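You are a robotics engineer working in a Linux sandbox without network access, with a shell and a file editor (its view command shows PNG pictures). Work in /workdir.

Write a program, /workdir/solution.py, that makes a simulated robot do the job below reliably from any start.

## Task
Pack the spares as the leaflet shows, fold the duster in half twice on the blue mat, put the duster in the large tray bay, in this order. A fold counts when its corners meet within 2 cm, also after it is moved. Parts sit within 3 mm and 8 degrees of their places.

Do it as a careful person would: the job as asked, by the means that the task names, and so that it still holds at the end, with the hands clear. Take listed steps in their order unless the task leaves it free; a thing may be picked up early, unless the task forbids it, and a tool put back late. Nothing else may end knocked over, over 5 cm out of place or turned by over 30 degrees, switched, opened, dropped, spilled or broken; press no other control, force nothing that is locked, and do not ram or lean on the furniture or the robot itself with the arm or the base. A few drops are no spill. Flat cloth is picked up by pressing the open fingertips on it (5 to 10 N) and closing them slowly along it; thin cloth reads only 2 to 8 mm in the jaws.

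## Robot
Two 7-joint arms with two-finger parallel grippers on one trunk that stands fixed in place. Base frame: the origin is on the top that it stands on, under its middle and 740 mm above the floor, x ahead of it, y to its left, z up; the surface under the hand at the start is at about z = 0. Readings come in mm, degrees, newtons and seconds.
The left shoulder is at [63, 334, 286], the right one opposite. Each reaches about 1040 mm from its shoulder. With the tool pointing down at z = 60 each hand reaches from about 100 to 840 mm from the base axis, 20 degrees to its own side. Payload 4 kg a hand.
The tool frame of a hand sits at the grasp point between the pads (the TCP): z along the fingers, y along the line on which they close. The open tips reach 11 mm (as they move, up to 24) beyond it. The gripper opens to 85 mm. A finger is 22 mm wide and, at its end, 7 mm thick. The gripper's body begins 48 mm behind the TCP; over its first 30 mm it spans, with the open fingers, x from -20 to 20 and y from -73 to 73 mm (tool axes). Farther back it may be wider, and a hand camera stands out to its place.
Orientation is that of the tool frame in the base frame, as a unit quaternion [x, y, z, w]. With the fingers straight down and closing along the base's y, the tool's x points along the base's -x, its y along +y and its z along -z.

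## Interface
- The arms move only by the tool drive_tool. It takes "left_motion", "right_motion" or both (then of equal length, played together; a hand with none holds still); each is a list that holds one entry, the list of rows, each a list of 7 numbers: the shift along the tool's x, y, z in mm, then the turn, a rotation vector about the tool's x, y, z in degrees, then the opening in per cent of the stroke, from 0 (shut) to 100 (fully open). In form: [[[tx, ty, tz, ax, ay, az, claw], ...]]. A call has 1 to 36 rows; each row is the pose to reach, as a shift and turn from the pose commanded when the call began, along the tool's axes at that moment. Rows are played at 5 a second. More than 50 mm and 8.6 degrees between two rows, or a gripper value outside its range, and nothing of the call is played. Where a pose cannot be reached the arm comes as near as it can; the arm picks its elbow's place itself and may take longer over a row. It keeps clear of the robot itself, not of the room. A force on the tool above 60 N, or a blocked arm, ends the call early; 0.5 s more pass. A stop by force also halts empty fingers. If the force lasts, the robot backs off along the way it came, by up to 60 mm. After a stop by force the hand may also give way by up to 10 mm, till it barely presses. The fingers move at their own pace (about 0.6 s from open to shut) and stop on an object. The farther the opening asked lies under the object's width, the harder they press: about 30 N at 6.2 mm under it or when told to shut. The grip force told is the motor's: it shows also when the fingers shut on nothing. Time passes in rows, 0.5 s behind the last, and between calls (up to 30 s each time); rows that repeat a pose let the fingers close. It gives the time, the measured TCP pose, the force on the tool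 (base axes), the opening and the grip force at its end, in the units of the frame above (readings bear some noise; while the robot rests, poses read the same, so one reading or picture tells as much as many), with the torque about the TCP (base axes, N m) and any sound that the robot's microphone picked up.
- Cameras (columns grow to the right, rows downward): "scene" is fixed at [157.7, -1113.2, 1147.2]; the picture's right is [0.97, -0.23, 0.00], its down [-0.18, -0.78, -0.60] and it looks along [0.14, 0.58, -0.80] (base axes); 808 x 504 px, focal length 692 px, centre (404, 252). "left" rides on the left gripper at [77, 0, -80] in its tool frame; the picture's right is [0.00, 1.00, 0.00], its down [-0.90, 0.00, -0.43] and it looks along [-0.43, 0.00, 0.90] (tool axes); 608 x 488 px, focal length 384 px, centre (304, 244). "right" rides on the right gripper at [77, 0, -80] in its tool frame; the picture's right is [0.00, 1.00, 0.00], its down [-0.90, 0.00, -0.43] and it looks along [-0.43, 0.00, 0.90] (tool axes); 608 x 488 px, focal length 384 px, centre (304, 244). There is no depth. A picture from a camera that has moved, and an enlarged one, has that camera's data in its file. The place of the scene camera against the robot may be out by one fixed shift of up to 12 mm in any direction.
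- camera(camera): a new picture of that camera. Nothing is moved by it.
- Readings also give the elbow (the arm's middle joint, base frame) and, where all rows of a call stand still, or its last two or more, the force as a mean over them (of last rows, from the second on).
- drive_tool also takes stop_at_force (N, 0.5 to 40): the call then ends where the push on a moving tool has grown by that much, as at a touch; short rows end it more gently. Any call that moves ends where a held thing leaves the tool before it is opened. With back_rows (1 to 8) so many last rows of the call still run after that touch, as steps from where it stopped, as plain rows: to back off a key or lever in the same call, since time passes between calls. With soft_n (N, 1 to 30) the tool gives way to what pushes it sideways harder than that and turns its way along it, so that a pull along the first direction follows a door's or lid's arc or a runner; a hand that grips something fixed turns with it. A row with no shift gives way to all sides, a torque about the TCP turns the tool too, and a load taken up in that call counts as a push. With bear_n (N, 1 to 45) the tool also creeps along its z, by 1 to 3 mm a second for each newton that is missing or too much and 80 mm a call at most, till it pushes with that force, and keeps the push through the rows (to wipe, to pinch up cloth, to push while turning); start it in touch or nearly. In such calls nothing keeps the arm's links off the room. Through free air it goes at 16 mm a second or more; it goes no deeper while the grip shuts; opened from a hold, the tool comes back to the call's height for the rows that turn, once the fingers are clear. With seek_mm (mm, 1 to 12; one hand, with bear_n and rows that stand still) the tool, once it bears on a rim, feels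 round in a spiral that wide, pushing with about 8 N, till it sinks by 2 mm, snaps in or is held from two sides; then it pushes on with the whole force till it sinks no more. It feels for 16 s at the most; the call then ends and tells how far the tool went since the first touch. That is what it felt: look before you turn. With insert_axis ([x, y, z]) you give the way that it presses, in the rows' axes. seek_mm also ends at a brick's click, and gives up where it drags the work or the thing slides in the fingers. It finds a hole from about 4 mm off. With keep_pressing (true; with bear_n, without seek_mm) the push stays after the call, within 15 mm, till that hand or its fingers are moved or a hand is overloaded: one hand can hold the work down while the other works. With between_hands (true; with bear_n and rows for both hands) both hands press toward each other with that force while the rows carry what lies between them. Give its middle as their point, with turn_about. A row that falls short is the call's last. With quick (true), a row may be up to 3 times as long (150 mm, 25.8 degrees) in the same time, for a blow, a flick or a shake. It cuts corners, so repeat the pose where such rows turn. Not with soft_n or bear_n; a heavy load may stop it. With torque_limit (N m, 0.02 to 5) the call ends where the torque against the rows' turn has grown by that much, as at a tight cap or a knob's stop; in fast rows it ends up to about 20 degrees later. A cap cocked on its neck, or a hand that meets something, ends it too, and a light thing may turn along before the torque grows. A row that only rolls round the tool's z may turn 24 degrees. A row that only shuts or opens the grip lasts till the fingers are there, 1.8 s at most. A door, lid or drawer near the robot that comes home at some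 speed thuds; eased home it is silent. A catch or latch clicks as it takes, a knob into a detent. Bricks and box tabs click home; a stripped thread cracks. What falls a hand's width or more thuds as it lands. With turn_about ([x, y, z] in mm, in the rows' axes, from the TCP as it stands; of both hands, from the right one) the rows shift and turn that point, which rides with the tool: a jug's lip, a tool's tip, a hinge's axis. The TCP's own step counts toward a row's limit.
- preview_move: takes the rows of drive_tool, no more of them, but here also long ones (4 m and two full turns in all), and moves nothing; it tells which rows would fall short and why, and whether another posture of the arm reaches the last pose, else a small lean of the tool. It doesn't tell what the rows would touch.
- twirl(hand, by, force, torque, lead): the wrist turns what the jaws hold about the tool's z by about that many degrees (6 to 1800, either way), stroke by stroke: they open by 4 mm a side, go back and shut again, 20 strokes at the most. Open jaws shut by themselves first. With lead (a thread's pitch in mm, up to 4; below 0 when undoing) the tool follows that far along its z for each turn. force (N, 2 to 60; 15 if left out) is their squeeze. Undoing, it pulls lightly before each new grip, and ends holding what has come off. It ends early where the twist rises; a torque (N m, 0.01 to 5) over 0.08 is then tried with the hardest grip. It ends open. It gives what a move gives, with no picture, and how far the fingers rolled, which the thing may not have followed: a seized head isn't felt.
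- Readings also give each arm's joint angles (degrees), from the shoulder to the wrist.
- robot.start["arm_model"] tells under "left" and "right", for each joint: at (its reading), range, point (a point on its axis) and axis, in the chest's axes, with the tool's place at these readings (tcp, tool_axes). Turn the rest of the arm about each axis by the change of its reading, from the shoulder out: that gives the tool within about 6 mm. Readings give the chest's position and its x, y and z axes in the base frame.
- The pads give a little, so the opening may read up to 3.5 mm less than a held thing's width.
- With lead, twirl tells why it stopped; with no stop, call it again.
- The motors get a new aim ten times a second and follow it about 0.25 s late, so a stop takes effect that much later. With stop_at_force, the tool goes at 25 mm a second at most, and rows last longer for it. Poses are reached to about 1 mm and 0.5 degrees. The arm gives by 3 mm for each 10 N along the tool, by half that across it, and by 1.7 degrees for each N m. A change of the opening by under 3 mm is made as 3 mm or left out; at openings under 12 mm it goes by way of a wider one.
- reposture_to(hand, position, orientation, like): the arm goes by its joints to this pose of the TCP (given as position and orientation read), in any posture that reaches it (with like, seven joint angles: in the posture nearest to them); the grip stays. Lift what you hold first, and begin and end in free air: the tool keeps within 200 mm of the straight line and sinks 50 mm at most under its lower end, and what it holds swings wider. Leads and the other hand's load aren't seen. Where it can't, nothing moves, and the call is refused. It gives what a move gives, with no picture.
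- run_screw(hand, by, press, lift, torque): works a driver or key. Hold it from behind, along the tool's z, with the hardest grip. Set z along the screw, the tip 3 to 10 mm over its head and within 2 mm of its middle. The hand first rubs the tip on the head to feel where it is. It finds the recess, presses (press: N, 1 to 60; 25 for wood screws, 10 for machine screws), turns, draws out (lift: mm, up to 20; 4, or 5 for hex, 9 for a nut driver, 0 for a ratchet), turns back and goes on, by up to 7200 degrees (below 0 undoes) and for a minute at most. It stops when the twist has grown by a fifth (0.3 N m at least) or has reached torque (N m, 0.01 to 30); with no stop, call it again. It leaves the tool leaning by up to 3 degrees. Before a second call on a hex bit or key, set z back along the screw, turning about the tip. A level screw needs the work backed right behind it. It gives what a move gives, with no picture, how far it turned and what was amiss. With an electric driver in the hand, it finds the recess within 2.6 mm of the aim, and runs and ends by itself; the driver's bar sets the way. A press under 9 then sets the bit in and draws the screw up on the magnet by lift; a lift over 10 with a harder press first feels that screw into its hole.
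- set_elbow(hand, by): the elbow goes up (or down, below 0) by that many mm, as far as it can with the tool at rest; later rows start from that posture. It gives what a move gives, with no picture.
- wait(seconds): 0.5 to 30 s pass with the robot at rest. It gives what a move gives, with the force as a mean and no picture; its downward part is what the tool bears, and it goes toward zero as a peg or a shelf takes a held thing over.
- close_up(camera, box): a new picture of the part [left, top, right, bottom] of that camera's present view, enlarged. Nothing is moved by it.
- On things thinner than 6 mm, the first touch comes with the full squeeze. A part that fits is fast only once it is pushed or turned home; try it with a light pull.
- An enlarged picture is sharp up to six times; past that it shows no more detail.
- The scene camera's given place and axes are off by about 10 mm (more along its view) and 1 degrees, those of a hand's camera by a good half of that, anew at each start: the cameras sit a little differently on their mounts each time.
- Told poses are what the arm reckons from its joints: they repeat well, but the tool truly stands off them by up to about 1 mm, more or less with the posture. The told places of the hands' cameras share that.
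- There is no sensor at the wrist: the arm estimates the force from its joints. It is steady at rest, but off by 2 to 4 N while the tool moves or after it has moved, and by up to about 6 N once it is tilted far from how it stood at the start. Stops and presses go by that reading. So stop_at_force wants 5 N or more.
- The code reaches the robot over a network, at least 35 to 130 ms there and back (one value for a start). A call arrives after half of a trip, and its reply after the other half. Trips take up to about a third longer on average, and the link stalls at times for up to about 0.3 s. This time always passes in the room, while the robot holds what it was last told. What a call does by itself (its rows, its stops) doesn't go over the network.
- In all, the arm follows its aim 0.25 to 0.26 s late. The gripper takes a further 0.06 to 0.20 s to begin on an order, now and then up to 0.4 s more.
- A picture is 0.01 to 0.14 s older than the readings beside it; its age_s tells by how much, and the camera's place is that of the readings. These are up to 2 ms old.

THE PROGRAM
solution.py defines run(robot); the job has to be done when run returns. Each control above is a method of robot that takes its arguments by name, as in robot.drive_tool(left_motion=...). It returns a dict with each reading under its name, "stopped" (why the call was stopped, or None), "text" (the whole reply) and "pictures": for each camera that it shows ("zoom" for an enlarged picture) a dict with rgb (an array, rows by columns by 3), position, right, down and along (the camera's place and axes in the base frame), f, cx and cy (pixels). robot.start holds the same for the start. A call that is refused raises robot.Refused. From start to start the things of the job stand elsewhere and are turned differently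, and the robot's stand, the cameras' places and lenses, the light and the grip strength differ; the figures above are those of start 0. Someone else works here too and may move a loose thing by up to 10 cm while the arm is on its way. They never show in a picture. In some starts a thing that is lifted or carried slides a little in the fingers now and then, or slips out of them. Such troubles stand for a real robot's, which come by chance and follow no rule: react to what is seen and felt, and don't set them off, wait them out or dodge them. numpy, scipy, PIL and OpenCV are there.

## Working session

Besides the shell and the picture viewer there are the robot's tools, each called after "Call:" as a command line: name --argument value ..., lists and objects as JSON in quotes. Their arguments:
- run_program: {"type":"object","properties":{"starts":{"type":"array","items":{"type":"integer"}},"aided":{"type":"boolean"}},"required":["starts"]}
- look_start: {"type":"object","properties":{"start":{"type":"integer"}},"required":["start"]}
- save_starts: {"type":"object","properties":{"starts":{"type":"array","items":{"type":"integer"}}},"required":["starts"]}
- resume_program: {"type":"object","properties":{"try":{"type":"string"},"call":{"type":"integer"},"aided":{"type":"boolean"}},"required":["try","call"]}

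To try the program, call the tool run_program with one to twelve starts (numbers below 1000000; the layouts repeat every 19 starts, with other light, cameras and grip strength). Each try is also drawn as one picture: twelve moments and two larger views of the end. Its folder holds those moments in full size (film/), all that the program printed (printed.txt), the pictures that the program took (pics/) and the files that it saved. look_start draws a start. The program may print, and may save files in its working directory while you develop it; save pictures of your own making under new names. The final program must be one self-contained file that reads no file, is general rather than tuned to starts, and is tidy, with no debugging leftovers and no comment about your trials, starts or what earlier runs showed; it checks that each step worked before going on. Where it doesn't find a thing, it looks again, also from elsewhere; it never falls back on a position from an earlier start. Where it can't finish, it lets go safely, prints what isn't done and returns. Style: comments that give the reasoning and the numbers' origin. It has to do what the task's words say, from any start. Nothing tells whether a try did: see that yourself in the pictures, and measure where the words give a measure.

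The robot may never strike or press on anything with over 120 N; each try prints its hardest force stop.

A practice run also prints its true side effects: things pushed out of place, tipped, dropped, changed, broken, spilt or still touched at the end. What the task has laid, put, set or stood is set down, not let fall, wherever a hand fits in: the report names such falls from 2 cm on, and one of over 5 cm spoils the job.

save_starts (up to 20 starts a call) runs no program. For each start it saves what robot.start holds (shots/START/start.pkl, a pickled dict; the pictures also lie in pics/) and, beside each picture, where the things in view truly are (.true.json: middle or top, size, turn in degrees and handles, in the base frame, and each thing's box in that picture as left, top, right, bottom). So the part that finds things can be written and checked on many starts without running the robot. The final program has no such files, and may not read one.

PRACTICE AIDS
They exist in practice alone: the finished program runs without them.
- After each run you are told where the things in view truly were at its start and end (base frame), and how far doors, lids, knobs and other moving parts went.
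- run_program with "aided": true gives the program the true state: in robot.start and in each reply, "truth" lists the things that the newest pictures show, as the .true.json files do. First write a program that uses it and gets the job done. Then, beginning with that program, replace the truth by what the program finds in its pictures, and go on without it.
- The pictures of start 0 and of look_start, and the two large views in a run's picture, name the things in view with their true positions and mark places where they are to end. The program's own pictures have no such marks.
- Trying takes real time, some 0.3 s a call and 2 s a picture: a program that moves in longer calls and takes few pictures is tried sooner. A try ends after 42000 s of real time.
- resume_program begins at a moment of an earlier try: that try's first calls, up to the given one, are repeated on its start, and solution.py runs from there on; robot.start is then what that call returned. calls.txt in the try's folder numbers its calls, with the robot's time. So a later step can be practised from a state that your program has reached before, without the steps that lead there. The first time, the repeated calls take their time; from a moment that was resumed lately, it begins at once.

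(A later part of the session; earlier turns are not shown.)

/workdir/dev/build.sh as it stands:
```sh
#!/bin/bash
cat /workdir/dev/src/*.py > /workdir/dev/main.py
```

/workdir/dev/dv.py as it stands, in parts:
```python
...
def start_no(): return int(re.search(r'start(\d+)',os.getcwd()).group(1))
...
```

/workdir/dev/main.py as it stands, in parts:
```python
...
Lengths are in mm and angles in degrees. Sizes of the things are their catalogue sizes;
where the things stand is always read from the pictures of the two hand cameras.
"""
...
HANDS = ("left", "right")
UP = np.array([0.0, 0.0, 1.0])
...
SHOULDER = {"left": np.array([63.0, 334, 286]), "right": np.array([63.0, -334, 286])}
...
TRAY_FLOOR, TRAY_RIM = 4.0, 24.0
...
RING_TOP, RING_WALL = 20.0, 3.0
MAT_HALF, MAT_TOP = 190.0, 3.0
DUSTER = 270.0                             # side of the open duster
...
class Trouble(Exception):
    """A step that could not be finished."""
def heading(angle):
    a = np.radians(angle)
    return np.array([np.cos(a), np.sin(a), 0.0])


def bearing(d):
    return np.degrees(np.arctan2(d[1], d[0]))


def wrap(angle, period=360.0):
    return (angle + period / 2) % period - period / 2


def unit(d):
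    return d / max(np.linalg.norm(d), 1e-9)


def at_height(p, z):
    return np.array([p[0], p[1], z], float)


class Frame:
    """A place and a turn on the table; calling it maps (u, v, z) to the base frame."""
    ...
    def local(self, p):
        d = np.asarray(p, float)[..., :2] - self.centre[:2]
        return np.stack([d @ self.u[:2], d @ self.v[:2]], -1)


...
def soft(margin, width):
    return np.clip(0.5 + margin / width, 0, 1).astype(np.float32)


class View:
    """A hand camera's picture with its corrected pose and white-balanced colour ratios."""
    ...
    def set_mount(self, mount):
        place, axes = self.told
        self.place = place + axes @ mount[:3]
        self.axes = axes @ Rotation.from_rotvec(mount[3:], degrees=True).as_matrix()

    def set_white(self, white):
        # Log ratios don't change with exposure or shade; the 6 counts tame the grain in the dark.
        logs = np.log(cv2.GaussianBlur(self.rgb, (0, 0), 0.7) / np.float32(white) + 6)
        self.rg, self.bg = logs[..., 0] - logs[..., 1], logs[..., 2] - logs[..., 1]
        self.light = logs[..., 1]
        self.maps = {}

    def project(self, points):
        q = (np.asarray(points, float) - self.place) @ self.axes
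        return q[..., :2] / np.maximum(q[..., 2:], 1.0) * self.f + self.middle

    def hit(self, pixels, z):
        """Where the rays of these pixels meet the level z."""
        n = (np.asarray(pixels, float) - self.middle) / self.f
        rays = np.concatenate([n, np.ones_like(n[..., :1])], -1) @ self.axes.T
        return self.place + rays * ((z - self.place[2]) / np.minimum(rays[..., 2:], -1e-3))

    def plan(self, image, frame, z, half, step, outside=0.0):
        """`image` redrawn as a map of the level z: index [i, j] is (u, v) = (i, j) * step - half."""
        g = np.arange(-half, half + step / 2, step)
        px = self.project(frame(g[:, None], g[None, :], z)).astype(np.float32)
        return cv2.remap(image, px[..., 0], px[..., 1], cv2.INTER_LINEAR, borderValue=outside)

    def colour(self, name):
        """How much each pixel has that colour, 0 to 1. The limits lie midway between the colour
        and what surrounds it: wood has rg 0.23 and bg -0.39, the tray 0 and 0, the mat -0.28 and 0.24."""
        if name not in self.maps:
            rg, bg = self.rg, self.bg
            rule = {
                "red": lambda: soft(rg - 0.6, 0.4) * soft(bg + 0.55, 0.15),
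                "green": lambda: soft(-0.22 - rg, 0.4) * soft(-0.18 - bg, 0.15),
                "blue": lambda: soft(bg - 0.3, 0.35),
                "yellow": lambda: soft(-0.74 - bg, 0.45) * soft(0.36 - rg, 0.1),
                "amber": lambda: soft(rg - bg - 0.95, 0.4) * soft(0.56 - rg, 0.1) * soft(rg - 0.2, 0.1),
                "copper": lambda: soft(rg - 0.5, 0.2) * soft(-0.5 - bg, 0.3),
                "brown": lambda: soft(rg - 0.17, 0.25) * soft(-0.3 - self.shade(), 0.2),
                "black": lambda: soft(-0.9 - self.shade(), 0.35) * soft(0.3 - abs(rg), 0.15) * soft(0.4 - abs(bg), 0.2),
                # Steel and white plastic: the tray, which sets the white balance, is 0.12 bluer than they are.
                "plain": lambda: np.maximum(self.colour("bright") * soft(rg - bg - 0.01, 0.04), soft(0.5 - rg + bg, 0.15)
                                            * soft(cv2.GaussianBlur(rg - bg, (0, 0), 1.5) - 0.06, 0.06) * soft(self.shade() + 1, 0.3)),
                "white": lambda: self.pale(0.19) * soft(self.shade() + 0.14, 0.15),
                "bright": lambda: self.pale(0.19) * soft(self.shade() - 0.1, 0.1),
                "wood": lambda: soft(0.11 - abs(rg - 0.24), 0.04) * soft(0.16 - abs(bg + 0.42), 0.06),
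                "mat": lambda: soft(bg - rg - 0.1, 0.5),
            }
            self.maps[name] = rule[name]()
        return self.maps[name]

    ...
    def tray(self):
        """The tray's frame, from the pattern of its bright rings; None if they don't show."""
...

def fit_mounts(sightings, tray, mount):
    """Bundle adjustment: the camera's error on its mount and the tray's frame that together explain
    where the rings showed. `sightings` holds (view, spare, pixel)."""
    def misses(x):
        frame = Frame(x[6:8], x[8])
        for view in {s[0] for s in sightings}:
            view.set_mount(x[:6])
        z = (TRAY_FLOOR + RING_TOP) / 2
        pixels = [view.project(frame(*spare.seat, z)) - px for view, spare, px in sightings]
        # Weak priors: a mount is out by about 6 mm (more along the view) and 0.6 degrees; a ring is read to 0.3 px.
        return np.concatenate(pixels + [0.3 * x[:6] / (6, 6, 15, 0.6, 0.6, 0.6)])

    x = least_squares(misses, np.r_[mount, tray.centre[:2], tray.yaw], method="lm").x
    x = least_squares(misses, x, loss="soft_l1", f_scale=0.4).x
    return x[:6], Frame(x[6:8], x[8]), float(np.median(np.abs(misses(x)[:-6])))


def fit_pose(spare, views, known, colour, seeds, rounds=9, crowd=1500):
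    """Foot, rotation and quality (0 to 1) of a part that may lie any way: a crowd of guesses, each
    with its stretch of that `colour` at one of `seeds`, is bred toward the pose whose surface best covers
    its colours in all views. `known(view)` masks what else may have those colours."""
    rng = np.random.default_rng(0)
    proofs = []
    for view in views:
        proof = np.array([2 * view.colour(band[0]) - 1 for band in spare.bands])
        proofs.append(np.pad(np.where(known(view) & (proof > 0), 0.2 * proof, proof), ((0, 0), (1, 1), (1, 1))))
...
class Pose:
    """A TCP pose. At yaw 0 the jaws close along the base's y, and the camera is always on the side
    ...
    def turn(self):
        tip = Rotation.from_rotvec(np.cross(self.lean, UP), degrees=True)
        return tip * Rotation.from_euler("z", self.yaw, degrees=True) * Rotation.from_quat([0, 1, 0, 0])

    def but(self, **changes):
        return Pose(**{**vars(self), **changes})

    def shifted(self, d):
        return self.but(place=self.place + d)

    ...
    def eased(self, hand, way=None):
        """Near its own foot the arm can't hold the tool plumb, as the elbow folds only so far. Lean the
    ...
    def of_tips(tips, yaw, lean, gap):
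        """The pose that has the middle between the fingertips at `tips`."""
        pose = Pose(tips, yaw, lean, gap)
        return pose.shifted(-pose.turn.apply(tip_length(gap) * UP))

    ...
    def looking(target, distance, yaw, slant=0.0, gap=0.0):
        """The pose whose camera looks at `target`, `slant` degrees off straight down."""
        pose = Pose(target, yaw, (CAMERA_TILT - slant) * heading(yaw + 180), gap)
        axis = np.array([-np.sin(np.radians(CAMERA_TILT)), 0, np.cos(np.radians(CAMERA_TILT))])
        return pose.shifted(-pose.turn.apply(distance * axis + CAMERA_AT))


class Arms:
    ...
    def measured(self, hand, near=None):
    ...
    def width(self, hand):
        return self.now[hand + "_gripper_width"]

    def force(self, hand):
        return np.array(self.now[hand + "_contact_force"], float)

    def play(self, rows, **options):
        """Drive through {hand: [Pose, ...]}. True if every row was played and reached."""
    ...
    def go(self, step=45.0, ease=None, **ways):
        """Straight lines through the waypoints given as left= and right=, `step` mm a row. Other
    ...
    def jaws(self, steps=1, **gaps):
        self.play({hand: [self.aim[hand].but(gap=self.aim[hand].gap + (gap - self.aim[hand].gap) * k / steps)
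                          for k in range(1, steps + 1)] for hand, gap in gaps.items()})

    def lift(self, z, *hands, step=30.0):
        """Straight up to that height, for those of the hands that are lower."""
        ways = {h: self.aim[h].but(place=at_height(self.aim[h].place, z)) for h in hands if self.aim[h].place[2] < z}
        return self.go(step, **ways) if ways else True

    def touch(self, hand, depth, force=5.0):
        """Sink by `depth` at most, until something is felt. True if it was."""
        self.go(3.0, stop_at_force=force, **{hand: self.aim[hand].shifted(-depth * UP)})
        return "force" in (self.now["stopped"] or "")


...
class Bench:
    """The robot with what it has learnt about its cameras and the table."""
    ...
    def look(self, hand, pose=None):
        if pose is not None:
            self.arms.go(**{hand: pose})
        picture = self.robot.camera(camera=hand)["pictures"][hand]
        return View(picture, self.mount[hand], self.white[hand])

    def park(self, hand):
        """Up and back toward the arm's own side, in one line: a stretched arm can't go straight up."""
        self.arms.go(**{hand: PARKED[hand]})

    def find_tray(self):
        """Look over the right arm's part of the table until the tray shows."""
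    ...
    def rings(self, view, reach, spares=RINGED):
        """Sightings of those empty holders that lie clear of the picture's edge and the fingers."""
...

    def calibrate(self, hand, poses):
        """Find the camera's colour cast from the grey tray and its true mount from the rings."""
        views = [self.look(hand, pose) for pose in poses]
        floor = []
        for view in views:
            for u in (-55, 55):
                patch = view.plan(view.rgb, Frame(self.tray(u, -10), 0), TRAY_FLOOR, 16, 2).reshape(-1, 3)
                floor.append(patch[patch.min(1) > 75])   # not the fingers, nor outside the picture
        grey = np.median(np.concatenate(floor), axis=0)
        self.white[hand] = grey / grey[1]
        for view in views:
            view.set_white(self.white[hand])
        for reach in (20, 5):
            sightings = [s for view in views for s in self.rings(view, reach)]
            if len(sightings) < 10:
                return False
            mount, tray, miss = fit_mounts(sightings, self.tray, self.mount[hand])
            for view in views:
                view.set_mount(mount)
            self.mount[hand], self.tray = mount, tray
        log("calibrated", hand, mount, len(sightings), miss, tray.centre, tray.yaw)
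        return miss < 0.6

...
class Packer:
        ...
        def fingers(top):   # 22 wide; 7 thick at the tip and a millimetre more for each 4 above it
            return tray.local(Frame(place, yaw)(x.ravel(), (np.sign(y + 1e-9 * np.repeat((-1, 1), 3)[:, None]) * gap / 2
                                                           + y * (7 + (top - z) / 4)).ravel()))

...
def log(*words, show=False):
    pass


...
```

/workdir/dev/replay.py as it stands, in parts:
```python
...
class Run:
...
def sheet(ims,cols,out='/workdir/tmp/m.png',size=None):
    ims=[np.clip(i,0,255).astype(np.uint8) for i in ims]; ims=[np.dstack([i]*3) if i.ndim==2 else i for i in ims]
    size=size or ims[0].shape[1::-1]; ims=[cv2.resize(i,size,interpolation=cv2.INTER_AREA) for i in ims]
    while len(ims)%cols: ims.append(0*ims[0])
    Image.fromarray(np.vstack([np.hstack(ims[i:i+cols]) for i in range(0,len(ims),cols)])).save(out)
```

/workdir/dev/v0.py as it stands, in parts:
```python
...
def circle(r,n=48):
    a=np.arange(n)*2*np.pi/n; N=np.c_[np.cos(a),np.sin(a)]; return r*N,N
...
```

```bash
cd /workdir && python3 - <<'E'
import re
p='dev/src/b_see.py'; s=open(p).read()
s=s.replace('''                "mat": lambda: soft(bg - rg - 0.1, 0.5),
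''','''                "mat": lambda: soft(bg - rg - 0.1, 0.5),
                "orange": lambda: soft(rg - 0.42, 0.2) * soft(rg - bg - 0.7, 0.2),   # the duster has rg 0.6, bg -1
''')
old=s[s.index('def fit_mounts('):s.index('def fit_pose(')]
new='''    def mat(self):
        """The mat's frame, to within a quarter turn, from where blue ends in a square; None if it doesn't show."""
        frame, half, step = Frame(self.hit(self.middle, MAT_TOP), 0), 500, 5.0
        blue = self.plan(self.colour("mat"), frame, MAT_TOP, half, step)
        best = (0.0, None)
        for yaw in range(0, 90, 2):
            beyond = abs(Frame((0, 0), yaw).local(np.dstack(np.mgrid[-62:63, -62:63] * step))).max(axis=2) - MAT_HALF
            on, off = (np.float32(abs(beyond - side) < 12) for side in (-12, 12))
            score = cv2.filter2D(blue, -1, on / on.sum() - off / off.sum(), borderType=cv2.BORDER_CONSTANT)
            if score.max() > best[0]:
                best = (score.max(), Frame(frame(*(np.array(np.unravel_index(score.argmax(), score.shape)) * step - half)), yaw))
        return best[1] if best[0] > 0.35 else None   # more than one side agrees

    def mat_edge(self, side, reach):
        """Pixels of the mat's edge that the frame `side` points at, wherever wood adjoins it."""
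        along, out = np.meshgrid(np.arange(-180, 181, 15), np.arange(-reach, reach + 0.1, 0.5), indexing="ij")
        px = self.project(side(MAT_HALF + out, along, MAT_TOP)).astype(np.float32)
        blue, wood, red = (cv2.remap(image, px[..., 0], px[..., 1], cv2.INTER_LINEAR)
                           for image in (self.colour("mat"), self.colour("wood"), self.rgb[..., 0].copy()))
        clear = (blue[:, :3].mean(axis=1) > 0.8) & (wood[:, -3:].mean(axis=1) > 0.4)
        rise = np.maximum(np.gradient(red, axis=1), 0) ** 3 + 1e-9
        return self.project(side(MAT_HALF + (rise * out).sum(axis=1) / rise.sum(axis=1), along[:, 0], MAT_TOP))[clear]


def fit_mount(views, misses, frame, mount):
    """Bundle adjustment: the camera's error on its mount and a thing's frame that together explain
    where it showed. `misses(frame)` gives what is left unexplained, in pixels."""
    def residuals(x):
        for view in views:
            view.set_mount(x[:6])
        # Weak priors: a mount is out by about 6 mm (more along the view) and 0.6 degrees; marks are read to 0.3 px.
        return np.concatenate(misses(Frame(x[6:8], x[8])) + [0.3 * x[:6] / (6, 6, 15, 0.6, 0.6, 0.6)])

    x = least_squares(residuals, np.r_[mount, frame.centre[:2], frame.yaw], method="lm").x
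    x = least_squares(residuals, x, loss="soft_l1", f_scale=0.4).x
    return x[:6], Frame(x[6:8], x[8]), float(np.median(np.abs(residuals(x)[:-6])))


'''
s=s.replace('\n\n'+old,'\n'+new)
open(p,'w').write(s)

p='dev/src/d_bench.py'; s=open(p).read()
old=s[s.index('    def calibrate('):]
new='''    def learn_tray(self):
        """Find the tray. Its grey floor tells the right camera's colour cast, its rings the true mount."""
        self.find_tray()
        # Near and far, turned and shifted: only so do a mount's shift and its twist come apart.
        views = [self.look("right", Pose(self.tray(u, v, z), self.tray.yaw + yaw)) for u, v, z, yaw in
                 ((-30, 30, 300, 180), (-20, 90, 170, 180), (-30, 70, 160, 265), (40, 110, 290, 265), (-30, 110, 170, 90))]
        floor = np.concatenate([view.plan(view.rgb, Frame(self.tray(u, -10), 0), TRAY_FLOOR, 16, 2).reshape(-1, 3)
                                for view in views for u in (-55, 55)])
        grey = np.median(floor[floor.min(axis=1) > 75], axis=0)   # not the fingers, nor outside the picture
        self.white["right"] = grey / grey[1]
        for view in views:
            view.set_white(self.white["right"])
        for reach in (20, 5):
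            seen = [s for view in views for s in self.rings(view, reach)]
            if len(seen) < 10:
                return False
            self.mount["right"], self.tray, miss = fit_mount(
                views, lambda tray: [view.project(tray(*spare.seat, (TRAY_FLOOR + RING_TOP) / 2)) - px for view, spare, px in seen],
                self.tray, self.mount["right"])
        log("calibrated right", self.mount["right"], len(seen), miss, self.tray.centre, self.tray.yaw)
        return miss < 0.6

    def learn_mat(self):
        """Find the mat, with its u toward the tray. Its blue and its edges calibrate the left camera."""
        for x, y in ((130, -110), (300, -100), (200, 50), (250, -220)):
            view = self.look("left", Pose.looking((x, y, 0), 480, 135))
            if (mat := view.mat()) is not None:
                break
        else:
            return False
        toward = bearing(self.tray.centre - mat.centre)
        self.mat = mat = Frame(mat.centre, toward + wrap(mat.yaw - toward, 90))
        blue = np.median(view.rgb[view.colour("mat") > 0.9], axis=0)
        self.white["left"] = blue / blue[1] / np.exp((-0.31, 0, 0.26))   # the mat's own colour under white light
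        views = [self.look("left", Pose.looking(mat(u, v), distance, mat.yaw + yaw, slant)) for u, v, distance, yaw, slant in
                 ((-40, 40, 480, 180, 0), (-110, 150, 240, 180, 25), (-70, 90, 330, 100, 20), (90, 110, 250, 180, 5), (20, 90, 400, 260, 10))]
        for reach in (25, 6):
            seen = [(view, k, view.mat_edge(Frame(self.mat.centre, self.mat.yaw + k), reach)) for view in views for k in (0, 90, 180, 270)]
            if sum(len(px) for _, _, px in seen) < 60:
                return False
            self.mount["left"], self.mat, miss = fit_mount(
                views, lambda mat: [(Frame(mat.centre, mat.yaw + k).local(view.hit(px, MAT_TOP))[:, 0] - MAT_HALF)
                                    * view.f / view.place[2] for view, k, px in seen], self.mat, self.mount["left"])
        log("calibrated left", self.mount["left"], sum(len(px) for _, _, px in seen), miss, self.mat.centre, self.mat.yaw, show=True)
        return miss < 0.6

    def get_bearings(self):
        self.arms.jaws(left=0, right=0)   # shut fingers hide least of the picture
        self.park("left")
        if not any(self.learn_tray() for _ in range(3)):
            raise Trouble("the right camera could not be calibrated on the tray's rings")
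        self.park("right")
        if not any(self.learn_mat() for _ in range(3)):
            raise Trouble("the blue mat was not found")
        self.park("left")
'''
s=s.replace(old,new)
open(p,'w').write(s)
E
cat > solution.py <<'E'
import sys; sys.path.insert(0,'/workdir/dev')
import dv; from dv import main
from main import *
def run(robot):
    b=Bench(robot); b.get_bearings(); m=b.mat; a=b.arms
    v=b.look('left',Pose.looking(m(35-115,60),513,135,13)); 
    t=[t for t in robot.camera(camera='left')['truth'] if t['name'] in('blue mat','duster')]; print(t)
    # where L may go near the post
    for z in (30,120,220,320):
        out=[]
        for u,vv in ((-130,-80),(-130,-40),(-130,30),(-110,30),(-150,30),(-130,90),(-170,120),(-200,150),(-60,-100)):
            p=Pose(m(u,vv,z),135); back=a.aim['left'].turn.inv()
            q=Pose(m(0,vv,z),135)
            rows=[[*back.apply(x.place-a.aim['left'].place).tolist(),*(back*x.turn).as_rotvec(degrees=True).tolist(),50] for x in (q,p)]
            r=robot.preview_move(left_motion=[rows]); s=r['text']
            out.append(f"{u},{vv}:"+('ok' if 'short' not in s else s[:0]+'NO'))
        print(z,*out)
    print(s[:600])
E
bash dev/build.sh; python3 -c "
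import sys; sys.path.insert(0,'dev'); import main"
```

```text
(no output)
```

Call:
run_program --starts '[13]' --aided true

```text
start 13: the program ran to its end; ended at 60 s after 67 calls; force stops 0; side effects: none; picture: runs/043_start13/film.png
truly, at the start (base frame, mm): spares tray middle [354.0, -403.0, 12.0], turned -45.0 degrees; red wire nozzle middle [559.0, -437.0, 23.0], turned -19.0 degrees; yellow wire nozzle middle [373.0, -596.0, 23.0], turned -33.0 degrees; green wire nozzle middle [507.0, -633.0, 23.0], turned -28.0 degrees; spare sensor middle [578.0, -351.0, 23.0], turned -45.0 degrees; oil dropper middle [514.0, -552.0, 37.0], turned -20.0 degrees; grease pot middle [398.0, -645.0, 16.0], turned -48.0 degrees; test wire spool middle [493.0, -475.0, 17.0], turned -36.0 degrees; fuse pack middle [449.0, -601.0, 16.0], turned -58.0 degrees; duster middle [148.0, -157.0, 23.0], its own corners [[51.0, -182.0, 16.0], [137.0, -205.0, 5.0], [158.0, -205.0, 18.0], [185.0, -83.0, 4.0]], 24% lying open; blue mat top [124.0, -166.0, 3.0], turned -45.0 degrees; large tray bay top [309.0, -448.0, 4.0], turned -45.0 degrees; leaflet middle [603.0, -146.0, 133.0], turned -39.0 degrees
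truly, at the end (base frame, mm): spares tray middle [354.0, -403.0, 12.0], turned -45.0 degrees; red wire nozzle middle [559.0, -437.0, 23.0], turned -19.0 degrees; yellow wire nozzle middle [373.0, -596.0, 23.0], turned -33.0 degrees; green wire nozzle middle [507.0, -633.0, 23.0], turned -28.0 degrees; spare sensor middle [578.0, -351.0, 23.0], turned -45.0 degrees; oil dropper middle [514.0, -552.0, 37.0], turned -20.0 degrees; grease pot middle [398.0, -645.0, 16.0], turned -48.0 degrees; test wire spool middle [493.0, -475.0, 17.0], turned -36.0 degrees; fuse pack middle [449.0, -601.0, 16.0], turned -58.0 degrees; duster middle [148.0, -157.0, 23.0], its own corners [[51.0, -182.0, 16.0], [137.0, -205.0, 5.0], [158.0, -205.0, 18.0], [185.0, -83.0, 4.0]], 24% lying open; blue mat top [124.0, -166.0, 3.0], turned -45.0 degrees; large tray bay top [309.0, -448.0, 4.0], turned -45.0 degrees; leaflet middle [603.0, -146.0, 133.0], turned -39.0 degrees
calibrated left [-0.3 -3.5 -1.1  0.5 -0.3  0.4] 221 0.12 [ 125.2 -166.     0. ] -44.99
[{'name': 'duster', 'centre': [148.0, -157.0, 23.0], 'corners': [[221.0, -217.0, 4.0], [239.0, -100.0, 19.0], [70.0, -131.0, 31.0], [51.0, -182.0, 16.0]], 'top_z': 65.0, 'own_corners': [[51.0, -182.0, 16.0], [137.0, -205.0, 5.0], [158.0, -205.0, 18.0], [185.0, -83.0, 4.0]], 'lies_open': 0.24}, {'name': 'blue mat', 'top': [124.0, -166.0, 3.0], 'size': [380.0, 380.0], 'yaw': -45.0}]
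30 -130,-80:NO -130,-40:ok -130,30:ok -110,30:ok -150,30:NO -130,90:ok -170,120:ok -200,150:ok -60,-100:NO
120 -130,-80:NO -130,-40:ok -130,30:ok -110,30:ok -150,30:ok -130,90:ok -170,120:ok -200,150:ok -60,-100:NO
220 -130,-80:NO -130,-40:ok -130,30:ok -110,30:ok -150,30:ok -130,90:ok -170,120:ok -200,150:ok -60,-100:NO
320 -130,-80:NO -130,-40:ok -130,30:ok -110,30:ok -150,30:ok -130,90:ok -170,120:ok -200,150:ok -60,-100:NO
left hand would fall short: row 1 (row 1: the arm would meet the other arm; short by 33.0 mm and 2.0 degrees; another posture of the arm reaches the last pose)
```

```bash
cd /workdir && cat > dev/src/f_outline.py <<'E'


# --------------------------------------------------------------------------- the duster's shape

class Corner:
    """A tip of the silhouette: where it is, the ways its two edges run, the angle between them, and
    how like a square corner of one flat layer it is (0 to 1)."""

    def __init__(self, place, edges, angle, clean):
        self.place, self.edges, self.angle, self.clean = place, edges, angle, clean


class Outline:
    """The duster's silhouette on the level z: `points` in the base frame, anticlockwise, a millimetre apart."""
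    HALF = 400

    def __init__(self, view, z):
        self.view, self.frame = view, Frame(view.place, 0)
        cover = np.uint8(self.plan(view.colour("orange"), z) > 0.5)
        blobs = cv2.findContours(cv2.morphologyEx(cover, cv2.MORPH_OPEN, np.ones((3, 3), np.uint8)),
                                 cv2.RETR_EXTERNAL, cv2.CHAIN_APPROX_NONE)[0]
        blob = max(blobs, key=cv2.contourArea, default=None)
        self.area = 0.0 if blob is None else cv2.contourArea(blob)
        if self.area < 3500:   # the oil dropper has its colour too, but even a tight wad is larger
            self.area = 0.0
            return
        self.mask = cv2.drawContours(np.zeros_like(cover), [blob], 0, 1, -1) > 0
        ring = blob[:, 0, ::-1] - float(self.HALF)
        ring = ring if cv2.contourArea(np.float32(ring), oriented=True) > 0 else ring[::-1]
        ring = ndimage.gaussian_filter1d(ring, 1.2, axis=0, mode="wrap")
        run = np.r_[0, np.cumsum(np.linalg.norm(np.diff(ring, axis=0), axis=1))]
        self.points = self.frame(*(np.interp(np.arange(run[-1]), run, x) for x in ring.T), z)
        self.middle = self.frame(*(np.argwhere(self.mask).mean(axis=0) - self.HALF), z)
        x, y = view.project(self.points).T
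        # Shut fingers reach up to row 290 in the middle of the picture.
        self.whole = bool(np.all((abs(x - 304) < 298) & (y > 5) & (y < np.clip(240 + abs(x - 304) * 0.8, 286, 480))))
        # Where the cloth slopes, its nap shines pale; the edge of a layer casts a shadow.
        depth, light = (cv2.GaussianBlur(self.plan(image, z), (0, 0), 1.5) for image in (view.rg - view.bg, view.light))
        self.flat = self.mask & (depth > np.percentile(depth[self.mask], 85) - 0.22) & (np.hypot(*np.gradient(light)) < 0.02)

    def plan(self, image, z):
        return self.view.plan(image, self.frame, z, self.HALF, 1.0)

    def corners(self):
        ahead, back = (np.roll(self.points, k, axis=0) - self.points for k in (-26, 26))
        angles = (bearing(back.T) - bearing(ahead.T)) % 360
        u, v = np.mgrid[-50:51, -50:51]
        found = []
        for i in np.flatnonzero((angles == ndimage.minimum_filter1d(angles, 41, mode="wrap")) & (angles < 135)):
            place = self.points[i]
            edges = [unit(self.points[(i + 40 * k) % len(angles)] - self.points[(i + 6 * k) % len(angles)]) for k in (1, -1)]
            inward = bearing(ahead[i]) + angles[i] / 2
            near = np.hypot(u, v) < 50
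            wedge = near & (abs(wrap(bearing((u, v)) - inward)) < 45)
            a, b = np.round(self.frame.local(place)).astype(int) + self.HALF
            mask, flat = (np.pad(m, 50)[a:a + 101, b:b + 101] for m in (self.mask, self.flat))
            found.append(Corner(place, edges, angles[i], (flat & wedge).sum() / (mask & near | wedge).sum()))
        return found

    def straight(self, a, b):
        """Whether the silhouette runs straight from a to b."""
        along = a + np.linspace(0.1, 0.9, 17)[:, None] * (b - a)
        return np.linalg.norm(along[:, None] - self.points, axis=2).min(axis=1).max() < 12

    def quad(self, yaw):
        """Corners of the four straight lines that fit it best, anticlockwise from the one nearest to yaw + 45."""
        centre, _, turn = cv2.minAreaRect(np.float32(self.points[:, :2]))
        lines = []
        for k in range(4):
            side = Frame(centre, yaw + wrap(turn - yaw, 90) + 90 * k)
            x, y = side.local(self.points).T
            on = self.points[(x > 0.5 * x.max()) & (abs(y) < 0.75 * abs(y).max()), :2]
            dx, dy, x0, y0 = cv2.fitLine(np.float32(on), cv2.DIST_L1, 0, 0.01, 0.001).ravel()
            lines.append((dy, -dx, dx * y0 - dy * x0))
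        meets = np.cross(lines, np.roll(lines, -1, axis=0))
        return np.c_[meets[:, :2] / meets[:, 2:], np.full(4, self.points[0, 2])]

    def misfit(self, quad):
        """How far each corner of the quad is from the silhouette, and the silhouette at worst from its sides."""
        sides = np.float32(quad[:, :2])
        return (np.linalg.norm(quad[:, None] - self.points, axis=2).min(axis=1),
                max(abs(cv2.pointPolygonTest(sides, (float(x), float(y)), True)) for x, y, _ in self.points[::3]))


def lengths(quad):
    """Of a quad's sides: far, left, near, right."""
    return np.linalg.norm(quad - np.roll(quad, -1, axis=0), axis=1)
E
cat > dev/src/g_fold.py <<'E'


# --------------------------------------------------------------------------- the duster

CLOTH_TOP = MAT_TOP + 2.0
# Mat coordinates that leave room for both hands between the trunk, the right arm's foot, the leaflet and the tray.
RIGHT_HEM, NEAR_HEM, FAR_HEM = 160.0, -65.0, 205.0
SPOT = (RIGHT_HEM - DUSTER / 2, (NEAR_HEM + FAR_HEM) / 2)
PINCH = 45.0    # opening from which flat cloth is gathered
INSET = 18.0    # from a corner to the middle of the fingers that hold it


class Folder:
    """Spreads the duster, folds it and lays it in the bay."""

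    def __init__(self, bench):
        self.bench, self.arms, self.mat = bench, bench.arms, bench.mat
        self.yaw = self.mat.yaw + 180   # jaws across the line between the hands, cameras toward the tray
        self.sure = []                  # places known to be the cloth's own corners
        self.used = []                  # places where it was last held

    # ---- looking

    def view_of(self, hand, place, height):
        """The outline from right above `place`. The camera is tipped so that it shows above the fingers."""
        pose = Pose.looking(at_height(place, 0) - self.mat.u * height * np.tan(np.radians(13)),
                            height / np.cos(np.radians(13)), self.yaw, 13)
        return Outline(self.bench.look(hand, pose), CLOTH_TOP)

    def survey(self, height=500.0, place=None):
        """The whole outline, wherever the duster has got to."""
        mat = self.mat
        place = mat(*SPOT) if place is None else place
        self.bench.park("right")
        for hand, place in (("left", place), ("left", mat(-120, 120)), ("right", mat(300, 0)), ("left", mat(20, 250))):
            if hand == "right":
                self.bench.park("left")
            outline = self.view_of(hand, place, height)
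            if outline.area and not outline.whole:
                outline = self.view_of(hand, outline.middle, 540)
            if outline.area:
                return outline
            self.bench.park(hand)
        raise Trouble("the duster was not found")

    # ---- taking hold

    def reach(self, hand, tips, yaw, gap=0.0, way=None):
        """The pose with the fingertips at `tips`, leaning toward `way` as much as the arm needs. By
        default that is along the fingers' width, so that both of them touch."""
        if way is None:
            way = heading(yaw) * np.sign(heading(yaw) @ (SHOULDER[hand] - tips))
        pose = Pose.of_tips(tips, yaw, 0 * UP, gap)
        for _ in range(3):
            pose = Pose.of_tips(tips, yaw, Pose(pose.place, yaw).eased(hand, way).lean, gap)
        return pose

    def strain(self, hand, grip):
        """How awkward a grip is, from 0 on; infinite if the hand doesn't fit there."""
        u, v = self.mat.local(grip.place)
        lean = np.linalg.norm(grip.lean)
        trunk, own, other = (np.hypot(*(grip.place - p)[:2]) for p in (0 * UP, SHOULDER[hand], SHOULDER["right"]))
        fits = u < 188 and v < (215 if u > -20 else 300) and trunk > 90 and own < 715 and other > (150 if hand == "left" else 105)
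        return lean / 100 if fits and lean < 36 and 0 < grip.yaw < 270 else np.inf

    def corner_grip(self, hand, outline, corner, toward):
        """Jaws across the hem that runs from this corner toward the other hand, the outer finger off the cloth."""
        hem = unit(sum(corner.edges)) if corner.angle < 60 else max(corner.edges, key=lambda edge: edge @ toward)
        hem = hem if hem @ toward > 0.7 else toward
        frame = Frame(corner.place, bearing(hem))
        along, across = frame.local(outline.points).T
        under = across[(abs(along - INSET) < 8) & (abs(across) < 45)]
        side = np.sign(frame.v @ (outline.middle - corner.place))
        # 6 mm inside the hem; a tip that is narrower than the jaws is taken by its middle.
        if len(under) == 0:
            offset = 0.0
        elif np.ptp(under) > 6 and (abs(along - INSET)[abs(across) < 45] < 2).sum() > 5 and np.ptp(under) < 34:
            offset = (under.max() + under.min()) / 2
        else:
            offset = side * (np.percentile(side * under, 15) + 6)
        yaw = bearing(hem if hand == "left" else -hem) + 180
        return self.reach(hand, frame(INSET, offset, CLOTH_TOP), 135 + wrap(yaw - 135), PINCH)

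    def holding(self, *hands):
        return all(self.arms.width(hand) > 1.0 for hand in hands)   # empty jaws read 0

    def pinch(self, grips, push=0 * UP):
        """Press the open fingertips on the cloth and shut them slowly. With `push` the hand travels that
        way as it shuts, so that one finger stays where it is and the other shoves the hem up to it."""
        arms = self.arms
        if not arms.go(**{hand: grip.shifted(85 * UP) for hand, grip in grips.items()}):
            return False
        arms.go(15.0, **{hand: grip.shifted(18 * UP) for hand, grip in grips.items()})
        for hand in grips:
            for _ in range(2):
                if arms.force(hand)[2] < 3.5:
                    arms.touch(hand, arms.aim[hand].place[2] - grips[hand].place[2] + 9)
        wide = max(grip.gap for grip in grips.values())
        # Under 12 mm each step would go by way of a wider opening, so the last stretch is one step.
        gaps = [wide, wide, *np.arange(wide - 4, 12.5, -4), 0, 0, 0]
        arms.play({hand: [arms.aim[hand].shifted(push * (wide - max(gap, 8)) / 2).but(gap=gap) for gap in gaps]
                   for hand in grips}, bear_n=7)
        log("  pinched", *[(h[0], round(arms.measured(h).place[2]), arms.width(h)) for h in grips])
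        return self.holding(*grips)

    def let_go(self, *hands, gap=36.0):
        self.arms.jaws(3, **{hand: gap for hand in hands})
        self.arms.lift(130, *hands, step=15.0)

    def ready(self):
        self.arms.go(left=Pose(self.mat(-80, 100, 220), self.yaw), right=Pose(self.mat(160, 100, 220), self.yaw))

    def track(self, us, path, step=20.0):
        """Take the fingertips of the hands, each at its u, along a path of (v, z)."""
        return self.arms.go(step, -self.mat.v, **{
            hand: [self.reach(hand, self.mat(u, v, z), self.yaw, way=-self.mat.v) for v, z in path] for hand, u in us.items()})

    # ---- spreading

    def rate(self, corner):
        def among(places):
            return any(np.hypot(*(corner.place - p)[:2]) < 35 for p in places)
        return corner.clean + 0.2 * (corner.angle < 100) + 0.4 * among(self.sure) - 0.3 * among(self.used)

    def best_pair(self, outline):
        """The two tips most likely to be the ends of one hem, and the grips for them."""
        best = (-np.inf, None, None)
        corners = outline.corners()
        for left in corners:
            for right in corners:
                span = np.linalg.norm(right.place - left.place)
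                toward = unit(right.place - left.place)
                # Side by side the hands need 195 mm, and each keeps to its own side.
                if span > 195 + 2 * INSET and toward[1] < -0.25:
                    grips = {"left": self.corner_grip("left", outline, left, toward),
                             "right": self.corner_grip("right", outline, right, -toward)}
                    merit = self.rate(left) + self.rate(right) - sum(self.strain(*g) for g in grips.items())
                    merit += (span < DUSTER + 15) * (0.3 + 0.5 * outline.straight(left.place, right.place))
                    best = max(best, (merit, (left, right), grips), key=lambda b: b[0])
        return best

    def trailing(self, outline, way):
        """What trails farthest when cloth is dragged lies farthest from the hands, and of a square that is a corner."""
        return outline.points[np.argmin(outline.points @ way)]

    def drag_out(self, outline):
        """Hang the duster from one hand and draw it out along the mat. Gives the way that it was drawn."""
        mat, arms = self.mat, self.arms
        plans = [(self.rate(c) - self.strain(hand, grip) - 0.5 * (hand == "right"), hand, grip) for c in outline.corners() for hand in HANDS
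                 for grip in [self.corner_grip(hand, outline, c, unit(outline.middle - c.place))]]
        _, hand, grip = max(plans, key=lambda plan: plan[0])
        log(" drag", hand, mat.local(grip.place), grip.yaw)
        self.bench.park("left" if hand == "right" else "right")
        start, end = (mat(150, 70, 400), mat(-150, 130, 40)) if hand == "left" else (mat(-90, 130, 400), mat(165, 110, 40))
        self.sure, self.used = [], [end]
        if self.pinch({hand: grip}):
            arms.lift(250, hand, step=25.0)
            arms.go(25.0, **{hand: Pose(start, self.yaw)})
            arms.go(20.0, **{hand: Pose(end, self.yaw)})
        self.let_go(hand)
        return unit(at_height(end - start, 0))

    def hang_out(self, outline, pair, grips):
        """Hang the duster from both hands, draw it taut and lay it out. Gives the way that it was drawn."""
        mat, arms = self.mat, self.arms
        line = grips["right"].place - grips["left"].place
        log(" pair", *[mat.local(g.place) for g in grips.values()], *[round(g.yaw) for g in grips.values()], np.linalg.norm(grips["right"].lean))
        # It leaves the jaws cleanly only if it trails on the side where it lay when they took it.
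        onward = -np.sign(np.cross(line, outline.middle - grips["left"].place)[2])
        sure = [any(np.hypot(*(c.place - p)[:2]) < 35 for p in self.sure) for c in pair]
        self.sure, self.used = [], [c.place for c in pair]
        self.ready()
        if not self.pinch(grips):
            self.let_go(*HANDS)
            return None
        arms.lift(90, *HANDS, step=15.0)
        span, right = min(np.hypot(*line[:2]), 290), RIGHT_HEM - INSET
        first, last = (NEAR_HEM - 10, FAR_HEM - 15) if onward > 0 else (FAR_HEM, NEAR_HEM + 15)
        self.track({"left": right - span, "right": right}, [(100, 230), (100, 310)], 25.0)
        if self.holding(*HANDS) and span < 280:
            # A stop at 5 N comes some 20 mm after the hem is straight, as the arms give.
            arms.go(5.0, left=arms.aim["left"].shifted((span - 290) * mat.u), stop_at_force=5)
            span = max(span, right - mat.local(arms.aim["left"].place)[0] - 15)
            log("  taut", span, arms.now["stopped"] and "stop", arms.force("left") @ mat.u)
        us = {"left": right - span, "right": right}
        self.track(us, [(first, 300), (first, 262)], 25.0)
        self.track(us, [(last - 70 * onward, 70), (last, 12)], 15.0)
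        log("  held", arms.width("left"), arms.width("right"))
        self.let_go(*HANDS)
        self.used = [mat(us["left"] - INSET, last + 15 * onward), mat(RIGHT_HEM, last + 15 * onward)]
        self.sure = [p for p, known in zip(self.used, sure) if known]
        return onward * mat.v

    def lies_flat(self, outline):
        quad = outline.quad(self.mat.yaw)
        short, bulge = outline.misfit(quad)
        log(" flat?", outline.area / DUSTER ** 2, lengths(quad), short, bulge, outline.flat.sum() / outline.area)
        return quad if outline.whole and np.all(abs(lengths(quad) - DUSTER) < 10) and short.max() < 12 and bulge < 12 else None

    def spread(self):
        """Lay the duster out again and again, each time by its best corners, until it lies flat. Gives its corners."""
        way = None
        for _ in range(ROUNDS):
            outline = self.survey()
            if (quad := self.lies_flat(outline)) is not None:
                return quad
            if way is not None:
                self.sure.append(self.trailing(outline, way))
            merit, pair, grips = self.best_pair(outline)
            way = self.drag_out(outline) if pair is None else self.hang_out(outline, pair, grips)
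        raise Trouble("the duster could not be spread flat")


ROUNDS = 8
E
cat > dev/cl.py <<'E'
"""dev: tiles of every duster outline with truth, choices"""
import sys; sys.path.insert(0,'/workdir/dev')
import dv, pickle, numpy as np, cv2; from dv import main
from main import *
from PIL import Image
TILES=[]; DATA=[]; TRUTH=[None]; MAT=[None]
def px(p):
    u,v=MAT[0].local(p).T; return np.stack([(290-v)*.5,(250-u)*.5],-1).round().astype(int)
def tile(view):
    m=MAT[0]; u,v=np.meshgrid(250-np.arange(230)*2.,290-np.arange(210)*2.,indexing='ij')
    if m.local(view.place)[0]>260: u=u+220; v=v-120
    q=view.project(m(u,v,5)).astype(np.float32)
    return np.ascontiguousarray(np.clip(cv2.remap(view.rgb,q[...,0],q[...,1],cv2.INTER_LINEAR),0,255).astype(np.uint8))
def save():
    if TILES: Image.fromarray(np.hstack(TILES)).save('tiles.png')
    pickle.dump(DATA,open('looks.pkl','wb'))
_look=Bench.look
def look(s,hand,pose=None):
    if pose is not None: s.arms.go(**{hand:pose})
    r=s.robot.camera(camera=hand); TRUTH[0]=next((t for t in r.get('truth',[]) if t['name']=='duster'),None)
    return View(r['pictures'][hand],s.mount[hand],s.white[hand])
Bench.look=look
def spread_of(C): return max(np.linalg.norm(a-b) for a in C for b in C)
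_view_of=Folder.view_of
def view_of(s,hand,place,height):
    o=_view_of(s,hand,place,height); MAT[0]=s.mat; t=tile(o.view); T=TRUTH[0]; C=None
    if T and 'own_corners' in T:
        C=np.array(T['own_corners']); main.log(' truth',np.c_[s.mat.local(C),C[:,2]].round().astype(int).tolist(),T['lies_open'])
        for p in px(C): cv2.circle(t,tuple(map(int,p)),2,(0,255,0),-1)
    cv2.putText(t,f"{dv.start_no()}:{dv.CALLS[0]} {o.area/729:.0f}%",(2,11),0,.4,(255,255,255),1,cv2.LINE_AA)
    TILES.append(t); DATA.append((dv.CALLS[0],C,T and T.get('lies_open'),list(s.sure),list(s.used))); save()
    return o
Folder.view_of=view_of
_pinch=Folder.pinch
def pinch(s,grips,*a,**k):
    if TILES:
        for h,g in grips.items():
            c=g.place+g.turn.apply(22*UP); d=heading(g.yaw+90)*g.gap/2
            cv2.line(TILES[-1],*[tuple(map(int,px(c+k*d))) for k in(1,-1)],(0,255,255) if h=='left' else (255,0,255),1)
        save()
    return _pinch(s,grips,*a,**k)
Folder.pinch=pinch
E
cat > dev/tiles.py <<'E'
import sys,glob
from PIL import Image
# tiles.py scale cols glob.. : one row (or more) per run
sc,cols=float(sys.argv[1]),int(sys.argv[2]); rows=[]
for pat in sys.argv[3:]:
    pat,_,sl=pat.partition('@')
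    for f in sorted(glob.glob(f'/workdir/runs/{pat}/tiles.png')):
        im=Image.open(f); ts=[im.crop((i,0,i+210,230)) for i in range(0,im.size[0],210)]
        if sl: ts=eval(f'ts[{sl}]')
        rows+=[ts[i:i+cols] for i in range(0,len(ts),cols)]
W=max(map(len,rows)); M=Image.new('RGB',(210*W,230*len(rows)))
for r,ts in enumerate(rows):
    for c,t in enumerate(ts): M.paste(t,(210*c,230*r))
M.resize((int(M.size[0]*sc),int(M.size[1]*sc)),Image.LANCZOS).save('/workdir/tmp/m.png')
E
cat > solution.py <<'E'
import sys; sys.path.insert(0,'/workdir/dev')
import dv, cl; from main import *
def run(robot):
    dv.QUIET=True
    b=Bench(robot); b.get_bearings()
    try: Folder(b).spread()
    except Trouble as e: print(e)
E
bash dev/build.sh; python3 - <<'E'
import sys; sys.path.insert(0,'/workdir/dev')
from replay import *
r=Run('043_start13'); v=r.view(r.nums[-2]); o=Outline(v,5); print(o.area,o.whole,r.b.mat.local(o.middle))
f=Folder.__new__(Folder); f.mat=r.b.mat; f.sure=f.used=[]
for c in o.corners(): print(r.b.mat.local(c.place),round(c.angle),round(c.clean,2))
print(f.best_pair(o)[0]); print(lengths(o.quad(-45)))
sheet([v.rgb,np.dstack([o.mask,o.flat,0*o.flat])[156:644,96:704]*255],2,size=(456,366))
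E
```

```text
16500.0 True [17.1 36.1]
[ -1.3 -53.5] 128 0.31
[102.9  35.4] 84 0.13
[ 38.9 129.2] 128 0.38
[-35.6  53.8] 95 0.17
[-66. -22.] 98 0.36
-inf
[189.5  98.9 154.7 135.6]
```

View /workdir/tmp/m.png

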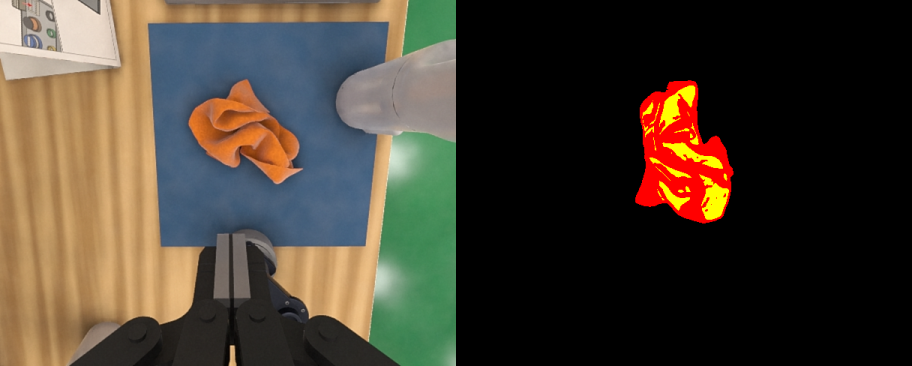

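```bash
cd /workdir && sed -i 's/# Shut fingers reach up to row 290 in the middle of the picture./# Shut fingers reach up to row 310 in the middle of the picture, their knuckles to row 420./; s/np.clip(240 + abs(x - 304) \* 0.8, 286, 480)/np.clip(250 + abs(x - 304), 304, 410)/' dev/src/f_outline.py && bash dev/build.sh
```

```text
(no output)
```

Call:
run_program --starts '[13]' --aided true

```text
start 13: the program ran to its end; ended at 295 s after 130 calls; force stops 0; side effects: none; picture: runs/044_start13/film.png
truly, at the start (base frame, mm): spares tray middle [354.0, -403.0, 12.0], turned -45.0 degrees; red wire nozzle middle [559.0, -437.0, 23.0], turned -19.0 degrees; yellow wire nozzle middle [373.0, -596.0, 23.0], turned -33.0 degrees; green wire nozzle middle [507.0, -633.0, 23.0], turned -28.0 degrees; spare sensor middle [578.0, -351.0, 23.0], turned -45.0 degrees; oil dropper middle [514.0, -552.0, 37.0], turned -20.0 degrees; grease pot middle [398.0, -645.0, 16.0], turned -48.0 degrees; test wire spool middle [493.0, -475.0, 17.0], turned -36.0 degrees; fuse pack middle [449.0, -601.0, 16.0], turned -58.0 degrees; duster middle [148.0, -157.0, 23.0], its own corners [[51.0, -182.0, 16.0], [137.0, -205.0, 5.0], [158.0, -205.0, 18.0], [185.0, -83.0, 4.0]], 24% lying open; blue mat top [124.0, -166.0, 3.0], turned -45.0 degrees; large tray bay top [309.0, -448.0, 4.0], turned -45.0 degrees; leaflet middle [603.0, -146.0, 133.0], turned -39.0 degrees
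truly, at the end (base frame, mm): spares tray middle [354.0, -403.0, 12.0], turned -45.0 degrees; red wire nozzle middle [559.0, -437.0, 23.0], turned -19.0 degrees; yellow wire nozzle middle [373.0, -596.0, 23.0], turned -33.0 degrees; green wire nozzle middle [507.0, -633.0, 23.0], turned -28.0 degrees; spare sensor middle [578.0, -351.0, 23.0], turned -45.0 degrees; oil dropper middle [514.0, -552.0, 37.0], turned -20.0 degrees; grease pot middle [398.0, -645.0, 16.0], turned -48.0 degrees; test wire spool middle [493.0, -475.0, 17.0], turned -36.0 degrees; fuse pack middle [449.0, -601.0, 16.0], turned -58.0 degrees; duster middle [125.0, -160.0, 11.0], its own corners [[-14.0, -181.0, 6.0], [184.0, -323.0, 4.0], [286.0, -88.0, 12.0], [68.0, -97.0, 14.0]], 62% lying open; blue mat top [124.0, -166.0, 3.0], turned -45.0 degrees; large tray bay top [309.0, -448.0, 4.0], turned -45.0 degrees; leaflet middle [603.0, -146.0, 133.0], turned -39.0 degrees
the duster could not be spread flat
```

```bash
cd /workdir; cut -c1-150 runs/044_start13/log.txt | tail -n +3; python3 dev/tiles.py 1 8 '044_*'
```

```text
[31]  truth [[-41, -64, 16], [36, -19, 5], [51, -4, 18], [-16, 101, 4]] 0.24
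[31]  flat? 0.23 [188.   99.2 154.9 134.2] [32.2 25.6 16.5  5.1] 32.1 0.3
[31]  drag left [-50.6 -11.3] 178.44
[37]   pinched ('l', 32, 10.4)
[45]  truth [[-171, 88, 4], [-12, 82, 4], [129, 56, 12], [-31, 184, 4]] 0.33
[47]  truth [[-171, 88, 4], [-12, 82, 4], [129, 56, 12], [-31, 184, 4]] 0.33
[47]  flat? 0.32 [142.8 216.  410.6 121.4] [ 1.1  4.2 71.9 44.1] 24.07 0.5
[47]  pair [-113.7  156.6] [113.3  71.1] 102 73 5
[55]   pinched ('l', 30, 5.6) ('r', 29, 4.4)
[58]   taut 275 None 0.92
[60]   held 2 2.4
[65]  truth [[-204, 107, 12], [21, -29, 12], [161, 205, 9], [-63, 87, 4]] 0.66
[67]  truth [[-204, 107, 12], [21, -29, 12], [161, 205, 9], [-63, 87, 4]] 0.66
[67]  flat? 0.68 [350.8  72.3 304.1 288.7] [19.3  2.1 37.7  3.7] 27.75 0.92
[67]  pair [-108.   191.3] [144.6 200.9] 115 139 0
[75]   pinched ('l', 30, 4.8) ('r', 25, 2.8)
[78]   taut 275 None 2.26
[80]   held 4.4 2.8
[85]  truth [[-217, 112, 12], [4, -17, 12], [157, 205, 11], [-76, 101, 4]] 0.65
[87]  truth [[-217, 112, 12], [4, -17, 12], [157, 205, 11], [-76, 101, 4]] 0.65
[87]  flat? 0.67 [278.1 140.3 303.2 278.7] [ 7.3  0.2 43.7  2.8] 21.04 0.92
[87]  pair [-137.8  197.5] [-13.2   0.6] 119 104 15.5
[95]   pinched ('l', 29, 4.4) ('r', 30, 4.4)
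[98]   taut 256.74 stop 3.53
[100]   held 3.6 2.4
[105]  truth [[-88, -109, 6], [153, -69, 4], [58, 169, 12], [-89, 8, 14]] 0.62
[105]  flat? 0.63 [190.2 140.4 265.3 284.1] [17.7 25.9  5.8 15.5] 28.8 0.78
[105]  pair [ 59.7 150.3] [146.  -36.4] 67 61 27
[112]  truth [[-88, -109, 6], [153, -69, 4], [58, 169, 12], [-89, 8, 14]] 0.62
[112]  flat? 0.63 [188.  142.5 265.9 283.3] [16.5 26.1  5.9 15.5] 28.87 0.77
[112]  pair [ 59.2 151.3] [145.8 -36.4] 66 61 27
[119]  truth [[-88, -109, 6], [153, -69, 4], [58, 169, 12], [-89, 8, 14]] 0.62
[119]  flat? 0.63 [191.3 139.7 265.6 284.7] [18.  26.   5.6 15.2] 28.8 0.78
[119]  pair [ 59.5 151.3] [145.9 -36.4] 67 61 27
[126]  truth [[-88, -109, 6], [153, -69, 4], [58, 169, 12], [-89, 8, 14]] 0.62
[126]  flat? 0.63 [190.8 141.4 265.4 283.9] [16.8 27.4  6.3 15.7] 28.64 0.77
[126]  pair [ 59.8 150.3] [145.6 -35.9] 67 62 27
```

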